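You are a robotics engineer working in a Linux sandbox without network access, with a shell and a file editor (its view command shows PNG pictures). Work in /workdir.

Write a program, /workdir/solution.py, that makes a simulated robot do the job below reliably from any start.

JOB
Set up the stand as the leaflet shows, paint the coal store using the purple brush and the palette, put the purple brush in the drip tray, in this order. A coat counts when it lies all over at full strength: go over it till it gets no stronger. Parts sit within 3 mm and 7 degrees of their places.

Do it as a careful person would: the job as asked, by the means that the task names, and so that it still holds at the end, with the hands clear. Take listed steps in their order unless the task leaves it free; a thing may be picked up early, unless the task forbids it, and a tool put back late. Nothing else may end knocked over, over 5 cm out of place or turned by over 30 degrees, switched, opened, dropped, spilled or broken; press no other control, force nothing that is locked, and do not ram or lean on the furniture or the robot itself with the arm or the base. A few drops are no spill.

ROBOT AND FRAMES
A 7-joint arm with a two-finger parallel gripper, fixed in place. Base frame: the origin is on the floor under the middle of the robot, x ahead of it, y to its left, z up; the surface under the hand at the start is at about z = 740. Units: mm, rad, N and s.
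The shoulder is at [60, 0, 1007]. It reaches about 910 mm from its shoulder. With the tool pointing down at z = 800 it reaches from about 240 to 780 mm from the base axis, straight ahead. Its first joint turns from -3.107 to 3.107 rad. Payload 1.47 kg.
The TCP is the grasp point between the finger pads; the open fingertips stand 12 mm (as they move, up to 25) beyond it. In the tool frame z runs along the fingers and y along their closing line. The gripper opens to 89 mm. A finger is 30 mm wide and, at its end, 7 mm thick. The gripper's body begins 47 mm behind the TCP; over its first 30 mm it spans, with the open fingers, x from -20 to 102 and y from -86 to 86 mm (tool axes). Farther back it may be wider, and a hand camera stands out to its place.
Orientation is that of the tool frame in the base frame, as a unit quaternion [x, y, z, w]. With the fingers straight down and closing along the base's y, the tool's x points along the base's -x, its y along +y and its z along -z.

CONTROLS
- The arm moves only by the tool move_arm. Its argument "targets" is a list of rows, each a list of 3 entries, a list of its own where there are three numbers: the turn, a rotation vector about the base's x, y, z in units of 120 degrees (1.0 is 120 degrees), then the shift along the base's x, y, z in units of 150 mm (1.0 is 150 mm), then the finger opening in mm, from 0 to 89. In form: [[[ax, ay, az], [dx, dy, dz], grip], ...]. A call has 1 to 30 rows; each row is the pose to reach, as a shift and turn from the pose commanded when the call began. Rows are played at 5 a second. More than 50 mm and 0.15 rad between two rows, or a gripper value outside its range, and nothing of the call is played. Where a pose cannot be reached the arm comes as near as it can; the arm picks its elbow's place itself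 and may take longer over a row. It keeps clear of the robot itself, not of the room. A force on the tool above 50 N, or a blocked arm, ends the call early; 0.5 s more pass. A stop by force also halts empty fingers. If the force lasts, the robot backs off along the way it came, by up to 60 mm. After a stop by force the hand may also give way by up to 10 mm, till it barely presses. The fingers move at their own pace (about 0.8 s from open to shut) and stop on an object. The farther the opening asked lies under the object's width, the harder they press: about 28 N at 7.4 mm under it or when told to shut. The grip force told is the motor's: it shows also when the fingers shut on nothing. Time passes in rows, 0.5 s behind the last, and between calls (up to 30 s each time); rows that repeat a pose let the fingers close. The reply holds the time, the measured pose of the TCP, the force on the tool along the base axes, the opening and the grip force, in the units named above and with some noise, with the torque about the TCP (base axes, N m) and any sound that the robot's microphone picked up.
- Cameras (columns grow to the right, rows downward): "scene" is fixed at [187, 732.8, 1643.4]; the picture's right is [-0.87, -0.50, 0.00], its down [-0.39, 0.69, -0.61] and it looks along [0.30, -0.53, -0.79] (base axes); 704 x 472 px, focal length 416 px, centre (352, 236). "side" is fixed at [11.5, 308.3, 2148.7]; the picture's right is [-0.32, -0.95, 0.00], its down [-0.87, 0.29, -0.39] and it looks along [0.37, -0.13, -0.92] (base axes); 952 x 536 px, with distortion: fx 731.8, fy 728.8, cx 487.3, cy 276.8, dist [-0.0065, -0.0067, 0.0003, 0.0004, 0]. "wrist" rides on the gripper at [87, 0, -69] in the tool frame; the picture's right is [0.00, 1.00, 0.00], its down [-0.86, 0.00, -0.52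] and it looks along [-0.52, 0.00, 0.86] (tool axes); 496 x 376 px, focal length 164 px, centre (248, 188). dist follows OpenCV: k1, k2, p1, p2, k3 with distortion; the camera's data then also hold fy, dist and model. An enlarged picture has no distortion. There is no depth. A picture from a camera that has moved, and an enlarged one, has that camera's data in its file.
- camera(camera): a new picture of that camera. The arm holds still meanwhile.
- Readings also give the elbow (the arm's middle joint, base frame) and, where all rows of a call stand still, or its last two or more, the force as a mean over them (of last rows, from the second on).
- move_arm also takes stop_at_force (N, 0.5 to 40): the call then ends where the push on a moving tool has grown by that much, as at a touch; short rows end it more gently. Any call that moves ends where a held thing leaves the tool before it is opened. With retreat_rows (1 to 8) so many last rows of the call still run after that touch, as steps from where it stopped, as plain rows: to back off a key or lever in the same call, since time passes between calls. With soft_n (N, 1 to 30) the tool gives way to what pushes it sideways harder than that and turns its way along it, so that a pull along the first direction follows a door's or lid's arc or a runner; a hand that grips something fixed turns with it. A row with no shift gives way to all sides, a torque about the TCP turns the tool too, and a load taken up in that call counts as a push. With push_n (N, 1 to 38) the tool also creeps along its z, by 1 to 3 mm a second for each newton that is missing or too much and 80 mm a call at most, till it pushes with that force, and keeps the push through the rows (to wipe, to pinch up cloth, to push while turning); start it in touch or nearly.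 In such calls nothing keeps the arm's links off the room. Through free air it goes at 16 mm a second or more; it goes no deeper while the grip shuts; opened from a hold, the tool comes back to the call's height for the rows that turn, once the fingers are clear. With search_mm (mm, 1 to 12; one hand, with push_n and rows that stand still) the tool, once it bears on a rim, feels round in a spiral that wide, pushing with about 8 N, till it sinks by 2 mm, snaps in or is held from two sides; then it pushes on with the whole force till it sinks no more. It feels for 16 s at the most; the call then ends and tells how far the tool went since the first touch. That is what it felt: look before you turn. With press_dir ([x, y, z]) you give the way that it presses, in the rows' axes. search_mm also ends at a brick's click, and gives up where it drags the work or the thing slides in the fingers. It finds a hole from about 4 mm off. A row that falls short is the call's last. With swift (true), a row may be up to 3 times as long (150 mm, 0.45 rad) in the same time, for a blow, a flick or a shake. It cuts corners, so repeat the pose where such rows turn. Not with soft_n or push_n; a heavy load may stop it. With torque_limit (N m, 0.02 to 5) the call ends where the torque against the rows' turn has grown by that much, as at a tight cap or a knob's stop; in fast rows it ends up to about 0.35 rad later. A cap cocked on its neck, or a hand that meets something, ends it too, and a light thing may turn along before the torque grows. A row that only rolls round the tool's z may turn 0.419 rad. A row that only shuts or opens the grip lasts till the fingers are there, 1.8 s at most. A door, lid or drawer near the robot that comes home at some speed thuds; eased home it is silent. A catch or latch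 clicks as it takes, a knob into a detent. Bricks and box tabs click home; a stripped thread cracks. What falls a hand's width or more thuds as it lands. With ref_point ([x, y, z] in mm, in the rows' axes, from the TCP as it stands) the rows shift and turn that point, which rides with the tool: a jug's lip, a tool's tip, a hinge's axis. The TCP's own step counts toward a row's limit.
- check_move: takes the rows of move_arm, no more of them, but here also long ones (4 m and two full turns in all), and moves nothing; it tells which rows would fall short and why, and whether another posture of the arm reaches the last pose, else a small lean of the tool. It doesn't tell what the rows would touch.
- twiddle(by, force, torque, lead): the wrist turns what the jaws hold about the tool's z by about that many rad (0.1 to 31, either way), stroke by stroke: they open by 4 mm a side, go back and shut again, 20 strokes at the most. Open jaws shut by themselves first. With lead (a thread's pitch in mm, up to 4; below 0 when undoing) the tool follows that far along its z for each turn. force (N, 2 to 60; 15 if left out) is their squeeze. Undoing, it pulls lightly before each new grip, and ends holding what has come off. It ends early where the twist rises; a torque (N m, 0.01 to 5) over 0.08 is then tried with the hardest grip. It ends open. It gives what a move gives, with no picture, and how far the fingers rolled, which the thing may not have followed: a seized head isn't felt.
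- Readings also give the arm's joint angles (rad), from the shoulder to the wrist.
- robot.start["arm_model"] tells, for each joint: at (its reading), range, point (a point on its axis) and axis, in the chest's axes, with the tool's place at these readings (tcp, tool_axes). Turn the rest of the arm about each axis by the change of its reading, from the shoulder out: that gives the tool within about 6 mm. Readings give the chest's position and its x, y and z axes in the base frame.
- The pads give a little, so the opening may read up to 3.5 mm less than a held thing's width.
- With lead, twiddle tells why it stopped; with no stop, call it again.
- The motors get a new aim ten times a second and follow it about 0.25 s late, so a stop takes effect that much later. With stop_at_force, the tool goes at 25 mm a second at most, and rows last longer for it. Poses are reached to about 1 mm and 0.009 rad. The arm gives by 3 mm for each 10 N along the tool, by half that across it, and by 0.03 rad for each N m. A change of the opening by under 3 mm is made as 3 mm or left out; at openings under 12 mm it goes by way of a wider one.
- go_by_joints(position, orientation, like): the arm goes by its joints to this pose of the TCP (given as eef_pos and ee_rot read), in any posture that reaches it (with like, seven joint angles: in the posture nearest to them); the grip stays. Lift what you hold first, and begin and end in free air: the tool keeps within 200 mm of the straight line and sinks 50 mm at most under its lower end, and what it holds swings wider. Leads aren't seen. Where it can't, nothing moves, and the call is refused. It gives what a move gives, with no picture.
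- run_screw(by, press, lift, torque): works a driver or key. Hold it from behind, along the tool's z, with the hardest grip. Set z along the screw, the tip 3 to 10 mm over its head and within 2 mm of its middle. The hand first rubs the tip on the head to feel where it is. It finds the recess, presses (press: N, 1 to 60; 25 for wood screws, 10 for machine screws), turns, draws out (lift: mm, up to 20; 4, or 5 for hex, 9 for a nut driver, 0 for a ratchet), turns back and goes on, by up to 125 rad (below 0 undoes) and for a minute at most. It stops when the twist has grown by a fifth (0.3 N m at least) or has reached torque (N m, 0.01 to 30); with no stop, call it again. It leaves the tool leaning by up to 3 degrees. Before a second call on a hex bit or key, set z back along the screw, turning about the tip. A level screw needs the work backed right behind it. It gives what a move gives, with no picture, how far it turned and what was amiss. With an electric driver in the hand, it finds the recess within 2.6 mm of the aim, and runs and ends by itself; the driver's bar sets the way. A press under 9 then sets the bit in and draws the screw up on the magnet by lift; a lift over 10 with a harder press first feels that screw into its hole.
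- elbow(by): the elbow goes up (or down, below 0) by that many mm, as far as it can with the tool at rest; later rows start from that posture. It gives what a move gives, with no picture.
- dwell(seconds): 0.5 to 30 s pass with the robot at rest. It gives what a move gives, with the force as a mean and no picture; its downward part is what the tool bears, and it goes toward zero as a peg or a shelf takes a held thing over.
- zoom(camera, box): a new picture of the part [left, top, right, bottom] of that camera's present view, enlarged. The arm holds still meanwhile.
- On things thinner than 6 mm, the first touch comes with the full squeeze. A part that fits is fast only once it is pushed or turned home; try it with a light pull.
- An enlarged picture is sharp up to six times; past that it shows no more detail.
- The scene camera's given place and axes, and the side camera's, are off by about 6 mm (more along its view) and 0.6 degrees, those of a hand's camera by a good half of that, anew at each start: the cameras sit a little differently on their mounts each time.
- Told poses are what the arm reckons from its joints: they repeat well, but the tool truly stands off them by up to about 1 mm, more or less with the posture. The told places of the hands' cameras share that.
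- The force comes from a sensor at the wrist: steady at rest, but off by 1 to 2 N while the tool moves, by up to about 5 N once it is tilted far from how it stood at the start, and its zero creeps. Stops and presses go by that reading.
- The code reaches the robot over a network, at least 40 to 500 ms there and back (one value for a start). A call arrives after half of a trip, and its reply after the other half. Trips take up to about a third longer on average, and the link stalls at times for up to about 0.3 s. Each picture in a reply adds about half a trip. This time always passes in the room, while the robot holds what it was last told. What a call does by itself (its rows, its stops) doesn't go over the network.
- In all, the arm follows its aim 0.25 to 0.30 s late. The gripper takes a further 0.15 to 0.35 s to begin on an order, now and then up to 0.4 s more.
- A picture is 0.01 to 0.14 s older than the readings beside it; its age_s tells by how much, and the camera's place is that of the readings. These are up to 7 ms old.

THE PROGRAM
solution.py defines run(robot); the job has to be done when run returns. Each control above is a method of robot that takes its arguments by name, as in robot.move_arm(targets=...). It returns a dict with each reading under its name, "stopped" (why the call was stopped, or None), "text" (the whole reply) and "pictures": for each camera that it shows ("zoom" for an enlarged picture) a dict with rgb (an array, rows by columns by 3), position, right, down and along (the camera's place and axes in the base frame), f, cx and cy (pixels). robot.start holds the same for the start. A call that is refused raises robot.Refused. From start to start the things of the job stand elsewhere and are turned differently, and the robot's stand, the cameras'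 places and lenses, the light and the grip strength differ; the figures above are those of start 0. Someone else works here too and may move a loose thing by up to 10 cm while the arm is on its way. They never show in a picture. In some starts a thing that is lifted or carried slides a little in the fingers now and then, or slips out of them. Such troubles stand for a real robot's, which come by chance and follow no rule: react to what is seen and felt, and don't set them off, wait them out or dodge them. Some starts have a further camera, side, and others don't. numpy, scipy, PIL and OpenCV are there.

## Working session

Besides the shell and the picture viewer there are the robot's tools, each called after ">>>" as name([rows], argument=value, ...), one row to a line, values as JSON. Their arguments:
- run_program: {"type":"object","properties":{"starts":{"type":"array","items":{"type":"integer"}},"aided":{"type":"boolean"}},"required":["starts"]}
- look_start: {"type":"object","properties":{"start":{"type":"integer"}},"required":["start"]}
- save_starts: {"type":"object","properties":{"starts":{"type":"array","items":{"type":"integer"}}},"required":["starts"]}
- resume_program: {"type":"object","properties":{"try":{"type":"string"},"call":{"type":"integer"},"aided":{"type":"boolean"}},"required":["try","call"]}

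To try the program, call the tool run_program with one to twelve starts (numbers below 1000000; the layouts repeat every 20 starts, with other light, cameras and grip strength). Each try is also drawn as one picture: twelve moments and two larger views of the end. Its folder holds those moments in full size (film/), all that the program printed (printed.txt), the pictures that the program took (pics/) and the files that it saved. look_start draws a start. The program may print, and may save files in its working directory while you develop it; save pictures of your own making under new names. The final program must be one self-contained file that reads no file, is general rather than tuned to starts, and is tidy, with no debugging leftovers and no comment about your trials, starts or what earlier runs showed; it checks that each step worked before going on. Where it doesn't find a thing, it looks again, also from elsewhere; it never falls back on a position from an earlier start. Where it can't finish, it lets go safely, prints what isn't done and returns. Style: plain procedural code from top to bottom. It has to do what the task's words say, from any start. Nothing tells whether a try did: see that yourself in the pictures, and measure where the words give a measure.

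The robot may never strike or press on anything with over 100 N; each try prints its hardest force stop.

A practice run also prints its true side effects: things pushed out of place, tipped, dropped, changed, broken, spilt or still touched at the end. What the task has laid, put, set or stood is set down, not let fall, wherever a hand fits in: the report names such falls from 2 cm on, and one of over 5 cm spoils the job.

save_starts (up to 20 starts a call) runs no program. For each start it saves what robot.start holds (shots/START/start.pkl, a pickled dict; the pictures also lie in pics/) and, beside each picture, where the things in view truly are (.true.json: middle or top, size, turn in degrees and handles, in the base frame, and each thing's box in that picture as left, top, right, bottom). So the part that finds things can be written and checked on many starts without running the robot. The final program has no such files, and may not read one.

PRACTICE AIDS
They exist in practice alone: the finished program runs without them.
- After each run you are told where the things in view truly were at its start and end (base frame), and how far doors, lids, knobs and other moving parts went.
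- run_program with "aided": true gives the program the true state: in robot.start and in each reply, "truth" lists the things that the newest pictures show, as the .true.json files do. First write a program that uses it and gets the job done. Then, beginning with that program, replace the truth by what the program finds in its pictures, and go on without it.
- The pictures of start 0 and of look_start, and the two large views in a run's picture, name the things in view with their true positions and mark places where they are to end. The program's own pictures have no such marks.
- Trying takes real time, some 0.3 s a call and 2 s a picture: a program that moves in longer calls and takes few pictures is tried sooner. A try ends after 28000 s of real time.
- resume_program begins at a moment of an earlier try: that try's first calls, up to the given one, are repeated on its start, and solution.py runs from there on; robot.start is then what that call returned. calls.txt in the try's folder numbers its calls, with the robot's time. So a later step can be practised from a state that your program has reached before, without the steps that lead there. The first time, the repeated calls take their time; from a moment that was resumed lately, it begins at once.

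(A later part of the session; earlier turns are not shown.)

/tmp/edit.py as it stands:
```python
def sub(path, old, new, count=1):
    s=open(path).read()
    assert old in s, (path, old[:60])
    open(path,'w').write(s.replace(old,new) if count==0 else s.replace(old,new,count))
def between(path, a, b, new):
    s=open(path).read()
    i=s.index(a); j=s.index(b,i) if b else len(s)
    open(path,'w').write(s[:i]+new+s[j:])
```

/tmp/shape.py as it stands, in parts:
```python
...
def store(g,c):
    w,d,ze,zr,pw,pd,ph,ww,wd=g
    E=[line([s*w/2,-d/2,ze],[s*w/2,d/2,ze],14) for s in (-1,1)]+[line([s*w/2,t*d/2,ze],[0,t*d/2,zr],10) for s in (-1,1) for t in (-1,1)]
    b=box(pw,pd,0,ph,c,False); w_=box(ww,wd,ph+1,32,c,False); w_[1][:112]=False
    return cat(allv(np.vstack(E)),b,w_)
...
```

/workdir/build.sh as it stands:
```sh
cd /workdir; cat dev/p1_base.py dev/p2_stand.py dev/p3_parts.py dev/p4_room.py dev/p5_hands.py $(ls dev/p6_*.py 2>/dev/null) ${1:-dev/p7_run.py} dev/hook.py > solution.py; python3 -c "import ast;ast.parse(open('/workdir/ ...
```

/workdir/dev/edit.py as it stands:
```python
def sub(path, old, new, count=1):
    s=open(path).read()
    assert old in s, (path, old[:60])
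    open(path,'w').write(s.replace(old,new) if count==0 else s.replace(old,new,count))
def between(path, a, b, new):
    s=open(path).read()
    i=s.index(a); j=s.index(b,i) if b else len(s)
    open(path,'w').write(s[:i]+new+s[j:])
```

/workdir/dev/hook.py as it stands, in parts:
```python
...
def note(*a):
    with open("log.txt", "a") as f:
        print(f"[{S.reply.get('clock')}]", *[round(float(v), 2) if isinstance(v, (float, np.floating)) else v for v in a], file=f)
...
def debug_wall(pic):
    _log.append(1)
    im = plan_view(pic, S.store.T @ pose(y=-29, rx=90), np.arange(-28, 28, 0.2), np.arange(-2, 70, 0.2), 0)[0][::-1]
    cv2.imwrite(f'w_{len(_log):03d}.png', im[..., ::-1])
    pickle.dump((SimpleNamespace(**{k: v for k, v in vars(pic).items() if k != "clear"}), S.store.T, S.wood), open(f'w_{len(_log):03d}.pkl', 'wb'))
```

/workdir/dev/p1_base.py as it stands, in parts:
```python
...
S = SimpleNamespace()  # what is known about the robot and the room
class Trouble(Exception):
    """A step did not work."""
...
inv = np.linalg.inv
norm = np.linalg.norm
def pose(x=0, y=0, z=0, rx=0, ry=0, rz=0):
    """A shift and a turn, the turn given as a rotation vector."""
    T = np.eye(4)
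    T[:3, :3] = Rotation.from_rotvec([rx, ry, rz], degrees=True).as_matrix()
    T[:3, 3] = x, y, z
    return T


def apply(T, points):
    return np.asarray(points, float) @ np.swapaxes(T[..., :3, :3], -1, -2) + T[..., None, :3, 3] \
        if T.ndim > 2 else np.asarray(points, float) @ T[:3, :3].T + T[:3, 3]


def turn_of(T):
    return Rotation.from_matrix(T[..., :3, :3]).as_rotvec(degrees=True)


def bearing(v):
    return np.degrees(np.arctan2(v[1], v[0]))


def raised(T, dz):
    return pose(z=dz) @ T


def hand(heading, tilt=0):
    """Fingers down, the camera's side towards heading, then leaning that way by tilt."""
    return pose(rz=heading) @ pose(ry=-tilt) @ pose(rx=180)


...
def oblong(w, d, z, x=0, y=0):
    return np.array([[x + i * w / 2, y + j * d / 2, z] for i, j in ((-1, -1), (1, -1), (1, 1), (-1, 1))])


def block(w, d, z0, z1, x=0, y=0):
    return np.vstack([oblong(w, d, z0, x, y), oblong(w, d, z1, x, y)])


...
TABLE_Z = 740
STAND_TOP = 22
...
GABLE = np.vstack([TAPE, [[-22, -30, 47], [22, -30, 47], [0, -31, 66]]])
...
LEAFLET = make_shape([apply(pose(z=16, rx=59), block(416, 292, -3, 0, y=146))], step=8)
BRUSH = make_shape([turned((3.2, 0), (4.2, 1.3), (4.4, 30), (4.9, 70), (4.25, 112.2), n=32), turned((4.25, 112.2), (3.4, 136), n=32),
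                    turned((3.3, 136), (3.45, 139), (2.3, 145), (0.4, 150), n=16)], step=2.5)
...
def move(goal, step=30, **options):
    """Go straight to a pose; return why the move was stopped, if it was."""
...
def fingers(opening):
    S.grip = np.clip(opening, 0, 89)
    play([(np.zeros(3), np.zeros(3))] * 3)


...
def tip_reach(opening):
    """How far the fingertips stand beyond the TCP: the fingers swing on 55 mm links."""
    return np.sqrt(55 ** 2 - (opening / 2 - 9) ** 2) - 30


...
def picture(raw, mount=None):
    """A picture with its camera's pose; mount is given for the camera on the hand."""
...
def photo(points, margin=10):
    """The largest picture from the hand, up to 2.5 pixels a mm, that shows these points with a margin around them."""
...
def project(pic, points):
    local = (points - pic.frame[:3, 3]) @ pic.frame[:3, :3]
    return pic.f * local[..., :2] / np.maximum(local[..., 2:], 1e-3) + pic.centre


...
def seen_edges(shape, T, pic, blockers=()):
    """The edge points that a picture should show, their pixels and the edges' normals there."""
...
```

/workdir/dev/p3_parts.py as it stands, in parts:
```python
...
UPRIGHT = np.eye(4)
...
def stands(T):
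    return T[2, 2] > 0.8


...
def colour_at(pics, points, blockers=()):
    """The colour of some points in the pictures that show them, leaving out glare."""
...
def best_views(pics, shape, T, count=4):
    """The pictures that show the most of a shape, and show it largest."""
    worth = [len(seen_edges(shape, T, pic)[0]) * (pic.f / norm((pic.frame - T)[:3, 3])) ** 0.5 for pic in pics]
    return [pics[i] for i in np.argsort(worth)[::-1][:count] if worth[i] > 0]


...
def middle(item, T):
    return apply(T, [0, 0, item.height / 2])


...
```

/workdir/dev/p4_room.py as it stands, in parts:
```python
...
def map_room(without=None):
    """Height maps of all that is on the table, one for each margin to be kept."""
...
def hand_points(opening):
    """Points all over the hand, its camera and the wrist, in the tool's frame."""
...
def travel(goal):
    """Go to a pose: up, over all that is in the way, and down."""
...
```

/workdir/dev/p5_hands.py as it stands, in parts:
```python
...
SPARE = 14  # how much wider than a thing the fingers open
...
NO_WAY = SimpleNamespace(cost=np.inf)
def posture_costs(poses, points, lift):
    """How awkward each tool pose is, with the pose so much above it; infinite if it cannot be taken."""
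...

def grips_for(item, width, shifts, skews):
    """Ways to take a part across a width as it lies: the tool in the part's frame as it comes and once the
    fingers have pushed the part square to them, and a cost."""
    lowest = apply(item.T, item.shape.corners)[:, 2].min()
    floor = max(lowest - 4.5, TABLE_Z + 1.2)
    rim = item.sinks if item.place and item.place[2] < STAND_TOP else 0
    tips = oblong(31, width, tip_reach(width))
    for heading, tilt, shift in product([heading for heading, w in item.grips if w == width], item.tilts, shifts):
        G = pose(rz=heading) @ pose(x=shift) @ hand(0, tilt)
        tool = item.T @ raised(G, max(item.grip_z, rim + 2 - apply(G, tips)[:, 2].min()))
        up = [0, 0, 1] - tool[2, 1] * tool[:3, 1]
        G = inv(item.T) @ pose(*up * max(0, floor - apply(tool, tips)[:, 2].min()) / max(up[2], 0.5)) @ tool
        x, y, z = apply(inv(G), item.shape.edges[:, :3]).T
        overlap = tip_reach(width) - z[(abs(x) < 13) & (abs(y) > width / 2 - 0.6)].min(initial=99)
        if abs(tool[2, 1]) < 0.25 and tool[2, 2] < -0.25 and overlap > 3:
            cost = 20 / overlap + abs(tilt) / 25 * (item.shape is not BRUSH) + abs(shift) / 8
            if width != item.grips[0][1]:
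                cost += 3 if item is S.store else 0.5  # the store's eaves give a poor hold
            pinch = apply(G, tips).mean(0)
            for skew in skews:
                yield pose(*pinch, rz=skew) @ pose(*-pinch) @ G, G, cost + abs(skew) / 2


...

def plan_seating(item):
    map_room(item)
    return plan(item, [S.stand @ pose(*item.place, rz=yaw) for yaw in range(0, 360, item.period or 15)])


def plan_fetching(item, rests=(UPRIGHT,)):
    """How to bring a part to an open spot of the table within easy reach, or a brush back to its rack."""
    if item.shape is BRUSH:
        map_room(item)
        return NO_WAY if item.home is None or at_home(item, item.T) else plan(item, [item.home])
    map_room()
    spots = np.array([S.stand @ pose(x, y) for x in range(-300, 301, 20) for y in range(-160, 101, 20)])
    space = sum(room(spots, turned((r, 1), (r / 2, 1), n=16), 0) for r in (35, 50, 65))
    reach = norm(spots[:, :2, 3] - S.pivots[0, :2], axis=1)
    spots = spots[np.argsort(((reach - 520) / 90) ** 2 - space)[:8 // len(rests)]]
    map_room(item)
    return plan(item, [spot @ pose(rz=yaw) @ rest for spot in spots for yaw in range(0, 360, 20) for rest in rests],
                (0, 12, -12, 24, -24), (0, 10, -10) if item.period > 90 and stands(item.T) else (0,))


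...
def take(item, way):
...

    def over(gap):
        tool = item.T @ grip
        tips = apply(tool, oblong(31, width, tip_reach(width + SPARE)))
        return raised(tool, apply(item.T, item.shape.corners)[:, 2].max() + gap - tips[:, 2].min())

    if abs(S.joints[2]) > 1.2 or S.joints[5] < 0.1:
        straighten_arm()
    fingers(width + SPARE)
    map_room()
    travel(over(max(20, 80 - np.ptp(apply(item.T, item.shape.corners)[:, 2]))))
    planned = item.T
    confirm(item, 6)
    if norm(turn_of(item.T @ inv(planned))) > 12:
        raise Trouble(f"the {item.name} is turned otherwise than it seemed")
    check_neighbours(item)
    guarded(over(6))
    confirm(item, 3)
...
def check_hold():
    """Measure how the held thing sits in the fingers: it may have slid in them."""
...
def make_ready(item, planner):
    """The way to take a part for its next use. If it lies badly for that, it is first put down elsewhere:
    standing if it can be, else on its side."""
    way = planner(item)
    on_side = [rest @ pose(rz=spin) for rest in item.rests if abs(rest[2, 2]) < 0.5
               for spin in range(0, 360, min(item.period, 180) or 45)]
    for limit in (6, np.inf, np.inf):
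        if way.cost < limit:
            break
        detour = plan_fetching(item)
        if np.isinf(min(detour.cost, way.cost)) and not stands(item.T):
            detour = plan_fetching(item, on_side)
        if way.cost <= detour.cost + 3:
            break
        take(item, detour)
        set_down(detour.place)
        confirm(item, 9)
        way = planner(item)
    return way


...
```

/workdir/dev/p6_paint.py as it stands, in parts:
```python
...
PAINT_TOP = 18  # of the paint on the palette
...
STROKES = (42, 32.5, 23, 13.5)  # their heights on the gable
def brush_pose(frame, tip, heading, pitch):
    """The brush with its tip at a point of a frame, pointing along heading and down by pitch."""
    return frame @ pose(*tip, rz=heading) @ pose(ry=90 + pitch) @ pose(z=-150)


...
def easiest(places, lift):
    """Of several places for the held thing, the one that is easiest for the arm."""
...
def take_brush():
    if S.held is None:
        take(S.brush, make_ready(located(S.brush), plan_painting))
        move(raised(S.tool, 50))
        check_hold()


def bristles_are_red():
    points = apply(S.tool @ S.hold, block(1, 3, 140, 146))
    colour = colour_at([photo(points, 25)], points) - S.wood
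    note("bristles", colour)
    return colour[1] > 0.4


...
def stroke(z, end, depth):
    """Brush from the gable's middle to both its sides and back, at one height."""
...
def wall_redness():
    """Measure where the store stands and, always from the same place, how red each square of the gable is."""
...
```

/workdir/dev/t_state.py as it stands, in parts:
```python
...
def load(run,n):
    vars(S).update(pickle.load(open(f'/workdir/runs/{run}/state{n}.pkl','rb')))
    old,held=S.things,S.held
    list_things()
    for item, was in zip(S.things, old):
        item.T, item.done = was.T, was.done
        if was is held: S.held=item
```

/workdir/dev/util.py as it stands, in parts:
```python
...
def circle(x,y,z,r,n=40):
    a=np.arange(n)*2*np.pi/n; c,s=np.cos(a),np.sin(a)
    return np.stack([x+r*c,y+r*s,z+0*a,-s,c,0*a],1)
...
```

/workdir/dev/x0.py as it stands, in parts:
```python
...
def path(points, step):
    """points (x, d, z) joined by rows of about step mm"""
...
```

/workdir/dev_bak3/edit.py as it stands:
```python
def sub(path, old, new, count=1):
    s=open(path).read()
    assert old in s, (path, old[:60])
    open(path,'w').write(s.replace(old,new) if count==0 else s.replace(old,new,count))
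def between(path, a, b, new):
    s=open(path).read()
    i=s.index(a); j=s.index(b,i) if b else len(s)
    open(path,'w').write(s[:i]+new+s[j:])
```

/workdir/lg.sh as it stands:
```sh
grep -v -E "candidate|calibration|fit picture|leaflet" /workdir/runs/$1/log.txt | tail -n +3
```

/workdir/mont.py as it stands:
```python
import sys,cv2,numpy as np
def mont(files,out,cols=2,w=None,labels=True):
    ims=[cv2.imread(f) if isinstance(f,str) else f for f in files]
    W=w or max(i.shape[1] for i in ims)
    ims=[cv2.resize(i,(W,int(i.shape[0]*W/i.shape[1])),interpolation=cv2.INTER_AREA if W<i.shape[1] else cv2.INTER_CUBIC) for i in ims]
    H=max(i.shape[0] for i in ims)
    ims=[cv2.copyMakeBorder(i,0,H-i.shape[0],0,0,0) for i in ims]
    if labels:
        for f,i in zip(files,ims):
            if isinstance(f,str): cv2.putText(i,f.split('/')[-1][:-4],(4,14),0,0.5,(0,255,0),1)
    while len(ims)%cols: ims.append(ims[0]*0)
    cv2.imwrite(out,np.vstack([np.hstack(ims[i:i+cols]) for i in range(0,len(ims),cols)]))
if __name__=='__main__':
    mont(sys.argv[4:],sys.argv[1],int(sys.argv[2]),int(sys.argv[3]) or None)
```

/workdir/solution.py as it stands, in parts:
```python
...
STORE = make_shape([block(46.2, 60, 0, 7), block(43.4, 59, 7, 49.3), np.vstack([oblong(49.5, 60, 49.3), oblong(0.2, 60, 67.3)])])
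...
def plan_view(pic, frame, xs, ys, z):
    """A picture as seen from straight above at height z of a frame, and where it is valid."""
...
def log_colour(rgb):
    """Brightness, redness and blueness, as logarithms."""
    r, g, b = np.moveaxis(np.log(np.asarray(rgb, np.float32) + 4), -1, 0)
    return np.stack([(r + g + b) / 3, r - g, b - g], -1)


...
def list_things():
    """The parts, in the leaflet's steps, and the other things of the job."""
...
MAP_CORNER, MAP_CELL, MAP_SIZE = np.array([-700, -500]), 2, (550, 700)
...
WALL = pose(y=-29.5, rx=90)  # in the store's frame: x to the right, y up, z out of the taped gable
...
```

View /workdir/tmp_m.png

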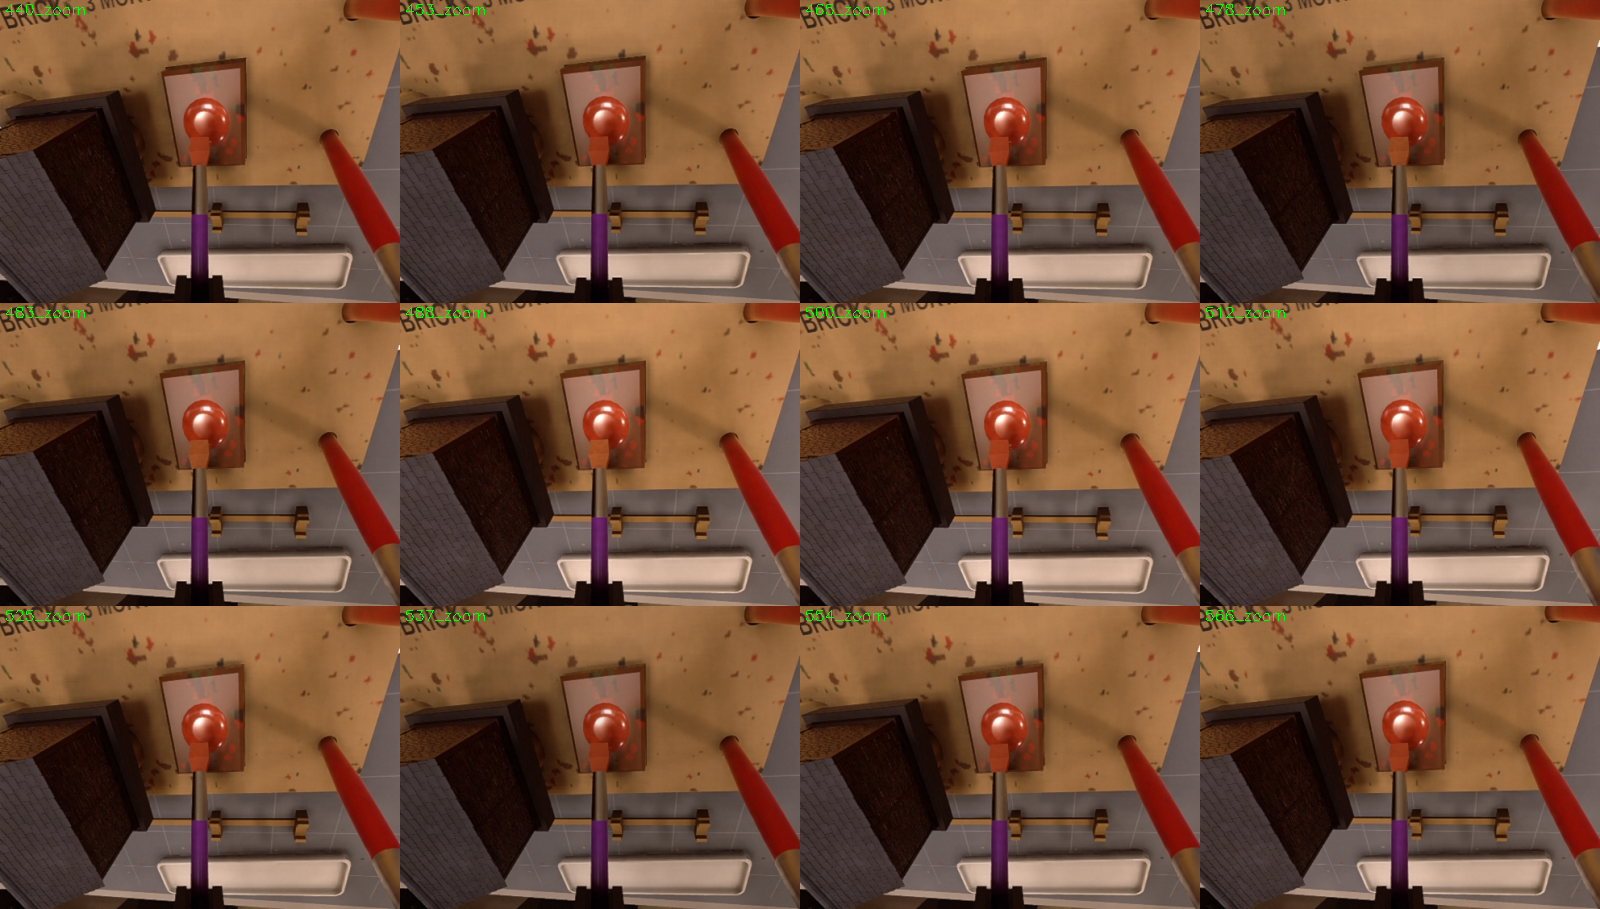

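```bash
cd /workdir && for r in runs/03[3-7]*; do sh lg.sh $(basename $r) | grep -E "dip|bristles" | paste - - | awk -v r=$r '{s=$0; gsub(/[\[\],]/," "); if ($(NF-1)<0.58) print r, s}'; done | cut -c1-170; echo; for r in runs/03[3-7]*; do sh lg.sh $(basename $r) | grep -E "dip" | head -2 | cut -c1-100; done
```

```text
runs/034_start1 [907.9] dip stopped in row 12: t [-0.73  0.52 19.48] [-0.3, -0.3, 0.6]	[908.9] bristles [-1.08  0.54 -0.46]
runs/037_start11 [1060.2] dip stopped in row 13: t [ 0.22  0.35 19.4 ] [0.6, -0.3, 1.2]	[1061.5] bristles [-0.93  0.44 -0.49]
runs/037_start11 [1089.5] dip stopped in row 12: t [ 0.37 -0.03 19.24] [0.7, -0.2, 1.4]	[1090.8] bristles [-0.79  0.38 -0.43]
runs/037_start11 [1097.1] dip stopped in row 12: t [ 0.53 -0.14 19.47] [0.5, -0.3, 1.1]	[1098.4] bristles [-0.81  0.37 -0.52]
runs/037_start2 [827.2] dip stopped in row 9: th [ 0.04 -0.72 19.65] [0.5, -0.6, 1.1]	[828.3] bristles [-0.63  0.38 -0.28]
runs/037_start2 [833.6] dip stopped in row 10: t [ 0.73  0.13 19.5 ] [0.4, -0.6, 1.1]	[834.8] bristles [-0.59  0.37 -0.31]
runs/037_start2 [840.1] dip stopped in row 9: th [ 0.1  -0.29 19.92] [0.6, -0.5, 1.4]	[841.2] bristles [-0.51  0.38 -0.27]
runs/037_start9 [740.7] dip stopped in row 10: t [-0.57 -0.   19.71] [0.0, -0.9, 0.2]	[741.8] bristles [-0.84  0.49 -0.38]

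[856.5] dip stopped in row 10: t [ 0.06 -0.31 19.46] [-0.3, -0.4, 0.3]
[882.4] dip stopped in row 12: t [ 0.45  0.03 19.49] [-0.7, -0.4, 0.4]
[815.7] dip stopped in row 9: th [ 0.67 -0.77 19.86] [0.3, 0.1, -0.5]
[843.3] dip stopped in row 10: t [ 0.22  0.56 19.85] [0.4, 0.2, -0.4]
[1048.7] dip stopped in row 12: t [-0.23  0.36 19.77] [-0.8, -1.1, -0.1]
[1075.9] dip stopped in row 13: t [-0.41  0.1  19.48] [-1.1, -1.5, -0.1]
[666.2] dip stopped in row 13: t [-0.2  -0.75 19.41] [-0.2, 1.2, -0.6]
[693.0] dip stopped in row 12: t [ 0.15  0.01 19.68] [-0.3, 1.1, -0.6]
[796.8] dip stopped in row 9: th [ 0.2  -0.71 20.59] [-1.5, 0.0, -0.6]
[822.2] dip stopped in row 9: th [ 0.51  0.39 19.91] [-1.4, 0.3, -0.7]
[999.6] dip stopped in row 14: t [ 0.62  0.64 19.1 ] [0.5, 0.0, 1.0]
[1029.6] dip stopped in row 13: t [-0.26 -0.28 19.02] [0.4, 0.1, 0.9]
[779.4] dip stopped in row 12: t [-0.26 -0.53 19.83] [-0.5, 1.7, 0.0]
[808.3] dip stopped in row 9: th [-0.11 -0.13 20.24] [-0.8, 1.6, 0.5]
[744.6] dip stopped in row 11: t [ 0.13 -0.78 19.8 ] [0.3, -0.7, 1.4]
[772.2] dip stopped in row 9: th [-0.41 -0.68 20.61] [0.6, -0.6, 1.0]
[660.6] dip stopped in row 10: t [-0.44 -0.3  20.01] [0.3, 0.3, -0.5]
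[686.9] dip stopped in row 10: t [ 0.18 -0.17 20.27] [0.1, 0.6, -0.4]
[688.5] dip stopped in row 12: t [-0.15  0.07 19.63] [0.0, -1.2, 0.6]
[714.6] dip stopped in row 10: t [-0.37  0.23 19.62] [0.1, -1.1, 0.7]
```

```bash
cd /workdir && cat > dev/t_wall.py <<'EOF'
import sys, glob, pickle
sys.path.insert(0, '/workdir')
import solution as s
from solution import *
for run in sorted(glob.glob('/workdir/runs/03[3-7]*')):
    fs = sorted(glob.glob(run + '/w_*.pkl'))
    if len(fs) < 2: continue
    out = []
    for (xs, zs, n) in [(np.arange(-17, 17, .25), np.arange(11, 45, .25), 5), (np.arange(-16, 16, .25), np.arange(12, 44, .25), 4)]:
        R = []
        for f in fs:
            pic, T, wood = pickle.load(open(f, 'rb'))
            image = plan_view(pic, T @ WALL, xs, zs, 0)[0]
            R.append(log_colour(cv2.resize(image.astype(np.float32), (n, n), interpolation=cv2.INTER_AREA))[..., 1])
        line = ''
        for a, b in zip(R, R[1:]):
            c = b - R[0]; m = np.median(c)
            line += f' | {c.min()/m:.2f} {(b-a).max()/m:.2f} {(b-a).mean()/m:.2f}'
        out.append(line)
    print(run[14:]); print('\n'.join(out))
EOF
python3 dev/t_wall.py
```

```text
034_start1
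 | 0.89 1.15 1.00 | 0.88 0.14 0.03
 | 0.93 1.11 1.02 | 0.91 0.10 0.03
035_start4
 | 0.86 1.16 1.01 | 0.81 0.15 0.02
 | 0.91 1.14 1.01 | 0.89 0.21 0.03
035_start5
 | 0.89 1.16 1.01 | 0.91 0.11 0.03
 | 0.91 1.13 1.00 | 0.93 0.08 0.02
036_start6
 | 0.09 1.23 0.92 | 0.83 0.92 0.17 | 0.82 0.11 -0.01
 | 0.18 1.22 0.90 | 0.89 0.77 0.17 | 0.87 0.04 -0.01
037_start10
 | 0.83 1.22 1.01 | 0.87 0.20 -0.01 | 0.88 0.28 -0.01 | 0.83 0.14 0.04
 | 0.87 1.10 0.99 | 0.93 0.09 -0.01 | 0.81 0.11 -0.00 | 0.90 0.21 0.04
037_start11
 | 0.66 1.16 0.95 | 0.90 0.47 0.03 | 0.85 0.10 -0.03
 | 0.62 1.11 0.97 | 0.82 0.35 0.02 | 0.87 0.06 -0.03
037_start12
 | 0.81 1.17 1.02 | 0.84 0.25 -0.02 | 0.88 0.15 -0.04
 | 0.89 1.19 1.02 | 0.75 0.13 -0.00 | 0.83 0.05 -0.04
037_start2
 | 0.39 1.14 0.96 | 0.79 0.53 0.10 | 0.87 0.13 -0.01
 | 0.52 1.07 0.95 | 0.82 0.41 0.09 | 0.88 0.12 -0.00
037_start8
 | 0.76 1.25 1.02 | 0.82 0.33 -0.02 | 0.65 0.18 -0.05 | 0.71 0.25 0.03 | 0.65 0.19 -0.05 | 0.80 0.34 0.04 | 0.77 0.21 -0.10 | 0.63 0.22 0.04 | 0.67 0.22 0.06 | 0.82 0.38 0.05 | 0.83 0.20 -0.07
 | 0.88 1.28 1.02 | 0.81 0.14 -0.02 | 0.84 0.14 -0.04 | 0.87 0.22 0.03 | 0.79 0.07 -0.03 | 0.76 0.17 0.03 | 0.73 0.15 -0.10 | 0.90 0.19 0.03 | 0.80 0.18 0.07 | 0.78 0.21 0.05 | 0.81 0.15 -0.07
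037_start9
 | 0.73 1.13 0.98 | 0.83 0.20 0.02 | 0.78 0.20 -0.04
 | 0.90 1.14 1.00 | 0.80 0.16 0.02 | 0.84 0.08 -0.05
```

```bash
cd /workdir && cat > /tmp/e2.py <<'EOF'
import sys; sys.path.insert(0,'/workdir/dev')
from edit import *
p='/workdir/dev/p6_paint.py'
between(p,'def bristles_are_red():','def stroke(','''def bristle_redness():
    points = apply(S.tool @ S.hold, block(1, 3, 140, 146))
    colour = colour_at([photo(points, 25)], points) - S.wood
    note("bristles", colour)
    return colour[1]


def load_brush():
    """Touch the paint on the palette, each time a little more firmly, till the bristles are red."""
    map_room()
    back = bearing((inv(S.palette.T) @ S.stand)[:, 1])
    place = easiest([brush_pose(S.palette.T, (0, 0, PAINT_TOP), back + turn, pitch) for pitch in (45, 35) for turn in (0, 10)], 30)
    travel(raised(place, 20) @ inv(S.hold))
    for press in (0.6, 1, 1.4):
        check_hold()
        move(raised(place, 5) @ inv(S.hold), 10, stop_at_force=2)
        move(raised(place, -2 * press) @ inv(S.hold), 0.4, stop_at_force=1)
        note('touch', apply(inv(S.palette.T) @ S.tool @ S.hold, [0, 0, 150]), S.reply['wrist_force'])
        move(raised(S.tool, -press))
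        note('dip', apply(inv(S.palette.T) @ S.tool @ S.hold, [0, 0, 150]), S.reply['wrist_force'])
        move(raised(place, 20) @ inv(S.hold))
        redness = bristle_redness()
        if redness > 0.55:
            break
    if redness < 0.3:
        raise Trouble("the brush takes no paint")


''')
between(p,'    image = plan_view(pic, S.store.T @ WALL','def lay_brush','''    pics = pic, photo(apply(T, GABLE), 15)
    image = np.mean([plan_view(pic, S.store.T @ WALL, np.arange(-16, 16, 0.25), np.arange(12, 44, 0.25), 0)[0] for pic in pics], 0)
    debug_wall(pic)
    return log_colour(cv2.resize(image, (4, 4), interpolation=cv2.INTER_AREA))[..., 1]


def paint():
    """Give the gable coat after coat, till it is red all over and gets no stronger."""
    take_brush()
    redness, depth = wall_redness(), 1.2
    if S.bare is None:
        S.bare = redness
    for _ in range(5):
        for z, end in zip(STROKES, (16, -16, 16, -16)):
            load_brush()
            stroke(z, end, depth)
        before, redness = redness, wall_redness()
        coat = redness - S.bare
        note("coat", np.median(coat), coat.min(), "gain", (redness - before).max(), "\\n", coat[::-1])
        if coat.min() < max(0.12, 0.65 * np.median(coat)):
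            depth = min(depth + 0.3, 2.1)
        elif (redness - before).max() < 0.25 * np.median(coat):
            S.painted = True
            return square_store()
    raise Trouble("the coat does not come to full strength")


def square_store():
    """If the strokes have turned the store in its socket, a stroke without depth turns it back."""
    for depth in (0, 0.4, 0.8):
        if abs(bearing((inv(S.stand) @ S.store.T)[:, 0])) > 2.5:
            stroke(STROKES[-1], 16, depth)
            wall_redness()


''')
EOF
python3 /tmp/e2.py; sh lg.sh 037_start7 | grep -n -B22 -A14 "coal store slipped" | cut -c1-190; ls runs/037_start7/film
```

```text
271-[650.5] gripped 67.8 27.9 [0.4, 0.2, 0.2]
272-[657.0] travel 19 rows, height 95.6 joints [ 0.53  0.11  0.16  2.25 -0.03  0.78  1.5 ] planned [0.69 0.11 0.   2.24 0.   0.79 1.48]
273-[657.0] hold 0.82 [0.82 0.82 0.69 0.66] [-0.21  0.34 -0.21] [-0.08 -0.08  0.1 ] 67.8
274-[657.0] base here 0.78 [ 0.02 -0.04  0.03] [-0.    0.   -0.97]
275-[660.3]   free [0.3, 0.2, -0.2] None
276-[663.1]   pressed 10.6 [0.3, 0.3, 0.0] [0.18, 0.25, -0.13] None
277-[665.9]   pressed 0.6 [-0.3, -0.1, 2.8] [-0.4, -0.09, 2.49] None
278-[665.9] seating [0. 0. 0.] [ 0.06  0.79 -0.6 ] [0.03 0.01 0.26]
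279-[665.9]       AT model cradle [  0.67 -44.7   60.3 ] tilt 0 hand [  0.17 -44.07  72.7 ]
280-[669.6] seated 0.88 [ 0.72  0.29 -0.25] [-0.02  0.4   0.29] or 0.88 [ 0.68  0.29 -0.3 ] [-0.01  0.5   0.3 ]
281-[671.3]       TRUTH model cradle [  0.67 -44.7   60.3 ] yaw 0.0 tilt 0 foot [793.0, 807.0]
282-[671.3] CHECKPOINT 362 0
283-[675.1] travel 12 rows, height 118.4 joints [ 0.34  0.59  0.02  1.67 -0.01  0.88  1.16] planned [0.36 0.59 0.   1.67 0.   0.88 1.15]
284-[675.1] confirm coal store 0.63 [-0.32 -0.02  0.11] [ 0.    0.   -0.06]
285-[675.1] tape? [-0.84  0.07 -1.56]
286-[675.1] plan coal store 9.87 tilt 15.0 at [ 0.  0. 45.] width 49 place [  0. -44.  63.] 0.0
287-[675.1] plan coal store 8.76 tilt 15.0 at [ 0.  0. 45.] width 49 place [280. -60.   0.] 20.0
288-[687.0] travel 19 rows, height 120.8 joints [ 0.2   0.98  0.36  1.02 -0.21  0.95 -0.37] planned [ 0.39  0.95  0.01  1.02  0.13  0.94 -0.52]
289-[687.0] confirm coal store 0.68 [ 0.27 -0.15 -0.33] [ 0.    0.   -0.17]
290-[689.4] confirm coal store 0.68 [0.13 0.26 0.05] [0.   0.   0.01]
291-[695.1] gripped 48.0 27.0 [-0.2, 0.4, 0.0]
292-[695.1]       AT coal store [ 95.41 119.35  24.3 ] tilt 88 hand [165.56  53.31 149.6 ]
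293:[699.3] TROUBLE the coal store slipped out of the fingers
294-[707.6] CHECKPOINT 380 1
295-[739.4] TROUBLE there is no way to hold the coal store
296-[779.4] CHECKPOINT 423 2
297-[779.4] TROUBLE there is no way to hold the coal store
298-[797.5] CHECKPOINT 428 3
299-[797.5] TROUBLE there is no way to hold the coal store
300-[816.4] CHECKPOINT 433 4
301-[816.4] TROUBLE there is no way to hold the coal store
302-[835.7] CHECKPOINT 438 5
303-[835.7] TROUBLE there is no way to hold the coal store
304-[853.6] CHECKPOINT 443 6
305-[853.6] TROUBLE there is no way to hold the coal store
306-[853.6] GAVE UP there is no way to hold the coal store
00_0s.png
01_24s.png
02_56s.png
03_106s.png
04_155s.png
05_196s.png
06_272s.png
07_336s.png
08_498s.png
09_617s.png
10_814s.png
11_866s.png
```

```bash
cd /workdir && cat > dev/t_state.py <<'EOF'
import sys, glob, pickle, os
sys.path.insert(0, '/workdir')
import solution as s
from solution import *
def load(run, n):
    vars(S).update(pickle.load(open(f'/workdir/runs/{run}/state{n}.pkl', 'rb')))
    old, held = S.things, S.held
    list_things()
    for item, was in zip(S.things, old):
        item.T, item.done, item.dropped, item.home = was.T, was.done, was.dropped, was.home
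        if was is held: S.held = item
    f = f'/workdir/runs/{run}/first.pkl'
    if os.path.exists(f): S.first_look = pickle.load(open(f, 'rb'))
s.note = lambda *a: print(*[round(float(v), 2) if isinstance(v, (float, np.floating)) else v for v in a]) if 'candidate' not in str(a[0]) else None
def draw(out='/workdir/tmp_map.png', extra=()):
    map_room()
    im = cv2.applyColorMap(np.clip(S.maps[0] * 2, 0, 255).astype(np.uint8), cv2.COLORMAP_TURBO)
    for p, c in extra:
        for q in np.atleast_2d(p): cv2.circle(im, tuple(int(v) for v in (apply(inv(S.stand), q)[:2] - MAP_CORNER) / MAP_CELL), 1, c, -1)
    cv2.circle(im, tuple(int(v) for v in (apply(inv(S.stand), S.pivots[0])[:2] - MAP_CORNER) / MAP_CELL), 6, (255, 255, 255), -1)
    cv2.imwrite(out, cv2.resize(im[::-1], None, fx=1.6, fy=1.6))
EOF
sh build.sh; cd dev; python3 - <<'EOF'
from t_state import *
load('037_start7', 423)
T = inv(S.stand) @ S.store.T
print(T.round(2), S.store.dropped, apply(inv(S.stand), S.pivots[0]))
print(apply(T, STORE.corners).min(0), apply(T, STORE.corners).max(0))
draw()
EOF
cd ..; python3 mont.py tmp_m.png 2 800 runs/037_start7/film/11_866s.png tmp_map.png
```

```text
[[ -0.03  -0.08  -1.   128.32]
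 [  0.    -1.     0.08 116.68]
 [ -1.     0.     0.03  23.42]
 [  0.     0.     0.     1.  ]] True [ -42.5  -499.31  267.3 ]
[58.88 86.72  0.1 ] [131.35 151.9   49.58]
```

View /workdir/tmp_m.png

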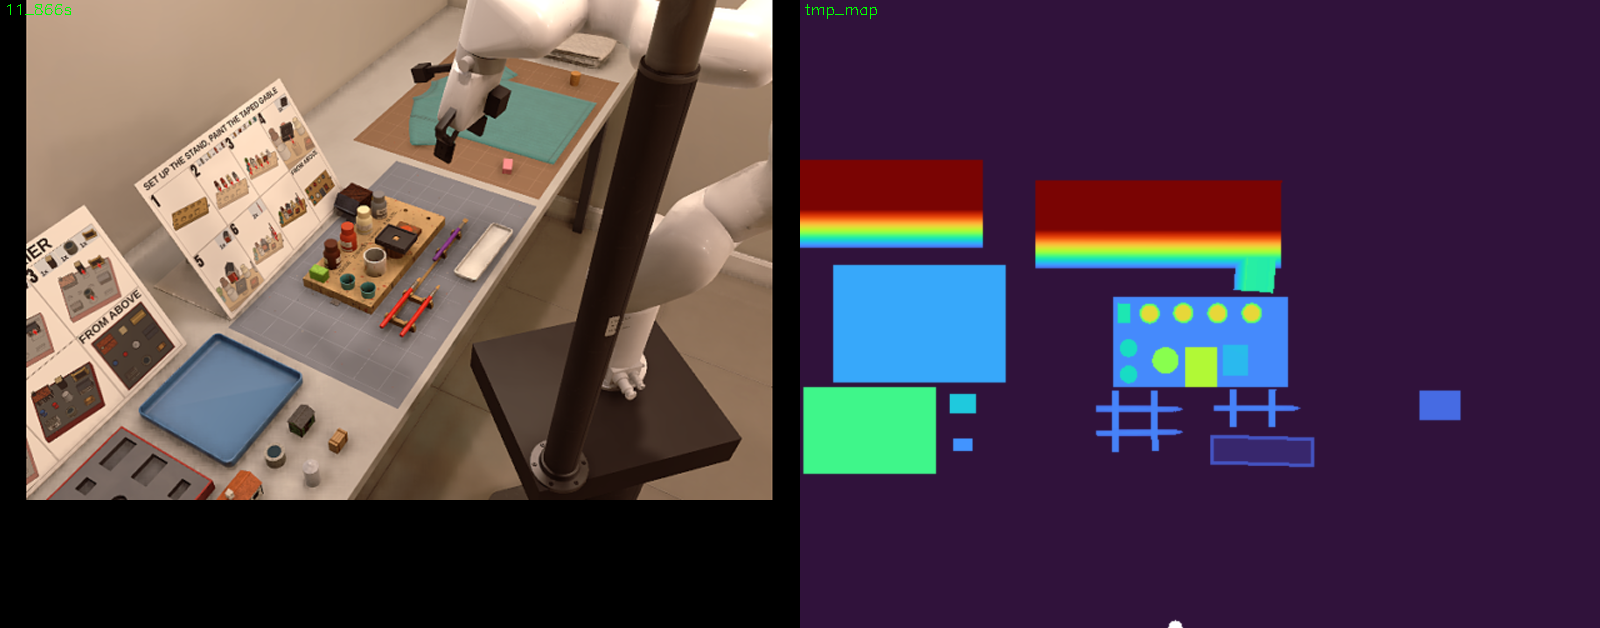

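```bash
cd /workdir && cat > /tmp/e3.py <<'EOF'
import sys; sys.path.insert(0,'/workdir/dev')
from edit import *
p='/workdir/dev/p5_hands.py'
between(p,'def grips_for(','def plan_seating','''def grip_frames(item, width, shifts):
    """Tool poses in a part's frame that span a width, each with a cost. The part's height is spanned end to end."""
    rim = item.sinks if item.place and item.place[2] < STAND_TOP else 0
    tips = oblong(31, width, tip_reach(width))
    for (heading, across), tilt, shift in product(item.grips, item.tilts, shifts):
        G = pose(x=shift) @ hand(0, tilt)
        cost = abs(tilt) / 25 * (item.shape is not BRUSH) + abs(shift) / 8
        if width == across:
            G = pose(rz=heading) @ G
            if width != item.grips[0][1]:
                cost += 3 if item is S.store else 0.5  # the store's eaves give a poor hold
            yield raised(G, max(item.grip_z, rim + 2 - apply(G, tips)[:, 2].min())), cost
        elif width == item.height and abs(tilt) <= 45:
            yield from ((pose(z=width / 2, rz=heading) @ pose(rx=side) @ G, cost + 2) for side in (90, -90))


def grips_for(item, width, shifts, skews):
    """Ways to take a part across a width as it lies: the tool in the part's frame as it comes and once the
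    fingers have pushed the part square to them, and a cost."""
    floor = max(apply(item.T, item.shape.corners)[:, 2].min() - 4.5, TABLE_Z + 1.2)
    tips = oblong(31, width, tip_reach(width))
    for G, cost in grip_frames(item, width, shifts):
        tool = item.T @ G
        if abs(tool[2, 1]) < 0.25 and tool[2, 2] < -0.25:
            up = [0, 0, 1] - tool[2, 1] * tool[:3, 1]
            G = inv(item.T) @ pose(*up * max(0, floor - apply(tool, tips)[:, 2].min()) / up[2]) @ tool
            x, y, z = apply(inv(G), item.shape.edges[:, :3]).T
            overlap = tip_reach(width) - max(z[(abs(x) < 13) & (side * y > width / 2 - 0.6)].min(initial=99) for side in (-1, 1))
            pinch = apply(G, tips).mean(0)
            for skew in skews if overlap > 3 else ():
                yield pose(*pinch, rz=skew) @ pose(*-pinch) @ G, G, cost + 20 / overlap + abs(skew) / 2


def plan(item, places, shifts=(0,), skews=(0,), spare=SPARE):
    """The easiest grip that serves both for taking a part and for putting it at one of the places."""
    best = NO_WAY
    for width in {width for _, width in item.grips} | ({item.height} if item.height < 75 else set()):
        ways = list(grips_for(item, width, shifts, skews))
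        if not ways:
            continue
        grips, holds, costs = map(np.array, zip(*ways))
        costs += posture_costs(item.T @ grips, np.vstack([hand_points(width + spare), hand_points(width)]), 60)
        few = np.argsort(costs)[:(1000 if stands(item.T) else 8000) // len(places)]
        grips, holds, costs = grips[few], holds[few], costs[few]
        putting = posture_costs([place @ G for G in holds for place in places], hand_points(width + 8), 50)
        total = costs[:, None] + putting.reshape(len(grips), -1) + (norm(turn_of(places @ inv(item.T)), axis=1) / 180) ** 2
        i, k = np.unravel_index(total.argmin(), total.shape)
        if total[i, k] < best.cost:
            best = SimpleNamespace(cost=total[i, k], grip=grips[i], hold=holds[i], width=width, opening=width + spare, place=places[k])
    if np.isfinite(best.cost):
        note("plan", item.name, best.cost, "tilt", np.degrees(np.arctan2(best.grip[2, 0], -best.grip[2, 2])), "at", best.grip[:3, 3], "width", best.width, best.opening, "place", (inv(S.stand) @ best.place)[:3, 3], bearing((inv(S.stand) @ best.place)[:, 0]))
    return best


''')
sub(p,'def plan_fetching(item, rests=(UPRIGHT,)):','def plan_fetching(item, rests=(UPRIGHT,), spare=SPARE):')
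sub(p,'else plan(item, [item.home])','else plan(item, [item.home], spare=spare)')
sub(p,'if item.period > 90 and stands(item.T) else (0,))','if item.period > 90 and stands(item.T) else (0,), spare)')
sub(p,'tip_reach(width + SPARE)))','tip_reach(way.opening)))')
sub(p,'    fingers(width + SPARE)\n','    fingers(way.opening)\n')
between(p,'    for limit in (6, np.inf, np.inf):','        if way.cost <= detour.cost + 3:','''    for limit in (6, np.inf, np.inf):
        if way.cost < limit:
            break
        for spare, rests in product((SPARE, 5), [[UPRIGHT]] + [on_side] * (not stands(item.T))):
            detour = plan_fetching(item, rests, spare)
            if np.isfinite(min(detour.cost, way.cost)):
                break
''')
EOF
python3 /tmp/e3.py; sh build.sh; cd dev; python3 - <<'EOF'
from t_state import *
import time
load('037_start7', 423)
item=S.store
on_side = [rest @ pose(rz=spin) for rest in item.rests if abs(rest[2, 2]) < 0.5 for spin in range(0, 360, min(item.period, 180) or 45)]
for spare, rests in product((SPARE, 5), [[UPRIGHT], on_side]):
    t=time.time(); w=plan_fetching(item, rests, spare); print(spare, len(rests), w.cost, time.time()-t)
EOF
```

```text
14 1 inf 7.422093629837036
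14 4 inf 6.713508605957031
5 1 inf 8.59715747833252
5 4 inf 7.798350095748901
```

```bash
cd /workdir/dev; python3 - <<'EOF'
from t_state import *
import json
load('037_start7', 423)
print((inv(S.stand) @ S.leaflet).round(2))
best=[]
from PIL import Image
for f in sorted(glob.glob('/workdir/runs/037_start7/pics/*_zoom.json'))[-60:]:
    d=json.load(open(f)); d['rgb']=np.array(Image.open(f[:-4]+'png').convert('RGB'))
    pic=picture(d)
    uv=project(pic, middle(S.store,S.store.T)[None])[0]
    if 70<uv[0]<420 and 70<uv[1]<300:
        im=cv2.resize(pic.rgb[...,::-1],None,fx=3,fy=3,interpolation=cv2.INTER_CUBIC)
        u,v=(uv*3).astype(int)
        best.append(im[v-200:v+200,u-200:u+200])
print(len(best))
best=best[:8]
while len(best)%4: best.append(best[0]*0)
cv2.imwrite('/workdir/tmp_m.png',np.vstack([np.hstack(best[i:i+4]) for i in range(0,len(best),4)]))
EOF
```

```text
[[  1.     0.     0.   -73.29]
 [ -0.     1.     0.   133.23]
 [  0.     0.     1.     0.  ]
 [  0.     0.     0.     1.  ]]
5
```

View /workdir/tmp_m.png

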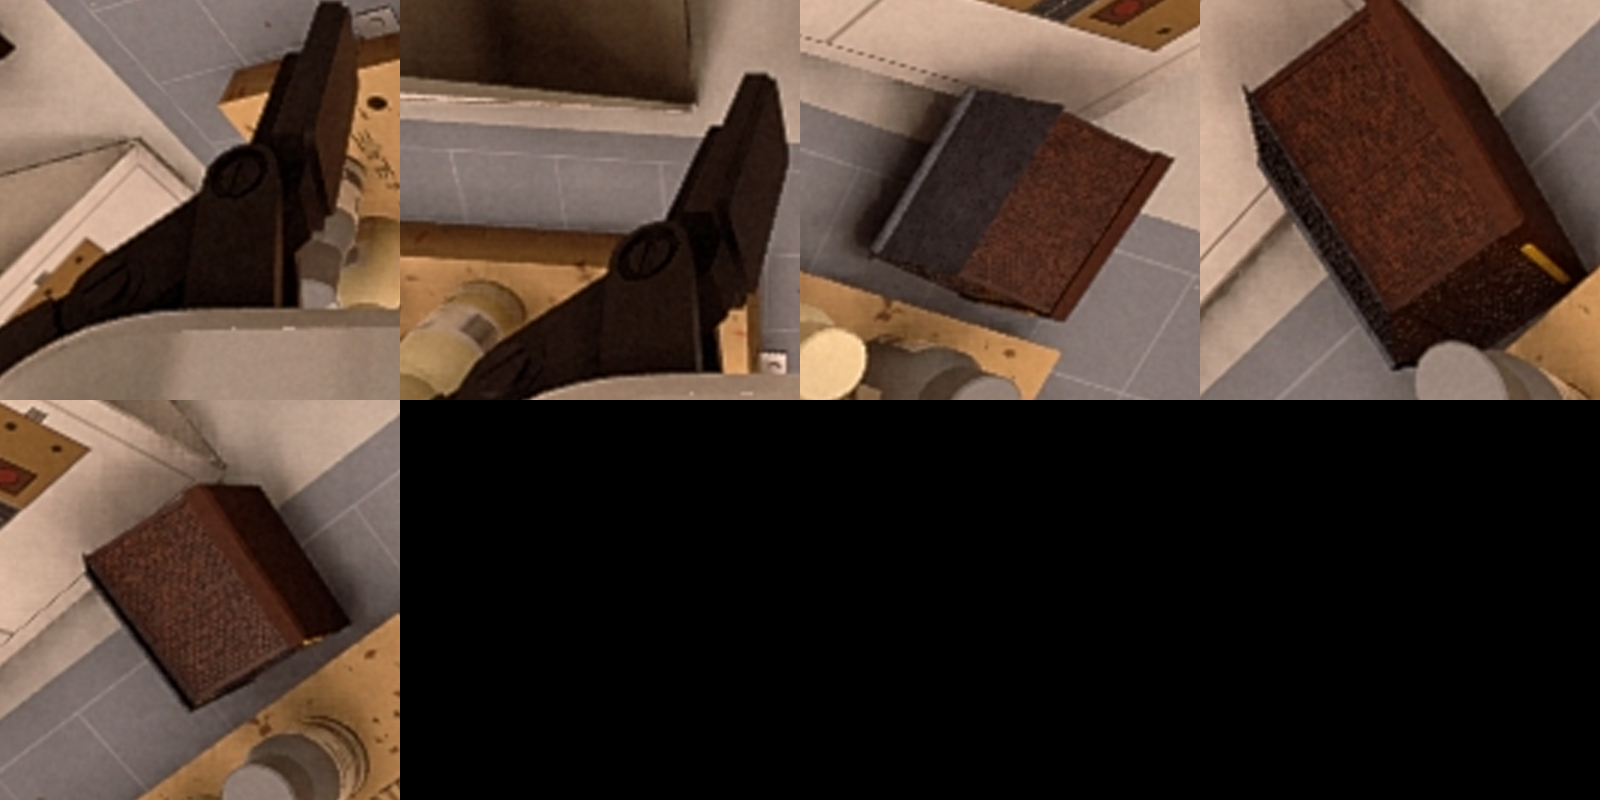

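```bash
cd /workdir/dev; python3 - <<'EOF'
from t_state import *
import json
t=json.load(open(glob.glob('/workdir/shots/7/pics/*scene.true.json')[0]))
t=t if isinstance(t,list) else t.get('things',t)
print([x['name'] for x in t])
for x in t:
    if 'leaf' in x['name'] or 'instr' in x['name'] or 'sheet' in x['name']: print(x)
for run in sorted(glob.glob('/workdir/runs/03[3-7]*')):
    f=sorted(glob.glob(run+'/state*.pkl'))
    if not f: continue
    st=pickle.load(open(f[0],'rb'))
    L=inv(st['stand'])@st['leaflet']
    print(run[14:], L[:3,3].round(1), round(bearing(L[:,0]),1))
EOF
cd ..; ls runs/037_start7 | grep -v -E "^fit|^state"; cat runs/037_start7/printed.txt | head
```

```text
['stubby brown paint pot', 'stubby red paint pot', 'stubby cream paint pot', 'stubby grey paint pot', 'thimble cup', 'thimble cup', 'brush washing beaker', 'dabbing sponge', 'wooden painting handle', 'model cradle', 'coal store', 'palette', 'red round brush', 'red round brush', 'purple brush', 'drip tray']
033_start1 [-30.1 153.2   0. ] -4.2
033_start2 [  9.9 166.5   0. ] -1.9
033_start3 [ 83.5 180.1   0. ] -3.0
033_start4 [ 92.1 178.5   0. ] 13.4
033_start5 [ 37.4 161.    0. ] -1.3
033_start6 [ 56.6 164.6   0. ] -4.4
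034_start1 [-29.9 153.1   0. ] -4.3
035_start2 [  0.7 167.    0. ] -1.7
035_start3 [ 95.7 184.4   0. ] -3.2
035_start4 [ 91.9 178.5   0. ] 13.3
035_start5 [ 37.6 161.    0. ] -1.3
035_start6 [ 56.4 164.7   0. ] -4.7
035_start7 [-81.2 133.1   0. ] -0.1
036_start6 [ 56.4 164.7   0. ] -4.7
037_start10 [-26.8 175.5   0. ] 10.0
037_start11 [ 21.  183.5   0. ] 0.3
037_start12 [-58.3 105.6   0. ] 3.1
037_start13 [ 47.7 166.2   0. ] 9.9
037_start2 [  9.9 166.5   0. ] -1.8
037_start7 [-73.3 133.2   0. ] -0.0
037_start8 [-46.9 154.6   0. ] -6.9
037_start9 [ -4.6 172.7   0. ] -1.7
calls.txt
film
film.png
first.pkl
log.txt
pics
printed.txt
solution.py
Stopped, as there is no way to hold the coal store. Not done: put the coal store in place, put the red brush in place, put the red brush in place, paint the gable, lay the purple brush in the tray.
```

```bash
cd /workdir/dev; python3 - <<'EOF'
from t_state import *
load('037_start7', 423)
ims=[]
pics=best_views(S.first_look, LEAFLET, S.leaflet, 6)
for pic in pics:
    im=cv2.resize(pic.rgb[...,::-1],None,fx=1.2,fy=1.2)
    for u,v in seen_edges(LEAFLET,S.leaflet,pic)[1]: cv2.circle(im,(int(u*1.2),int(v*1.2)),1,(0,200,0),-1)
    ims.append(im)
cv2.imwrite('/workdir/tmp_m.png',np.vstack([np.hstack(ims[i:i+3]) for i in range(0,6,3)]))
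EOF
```

```text
(no output)
```

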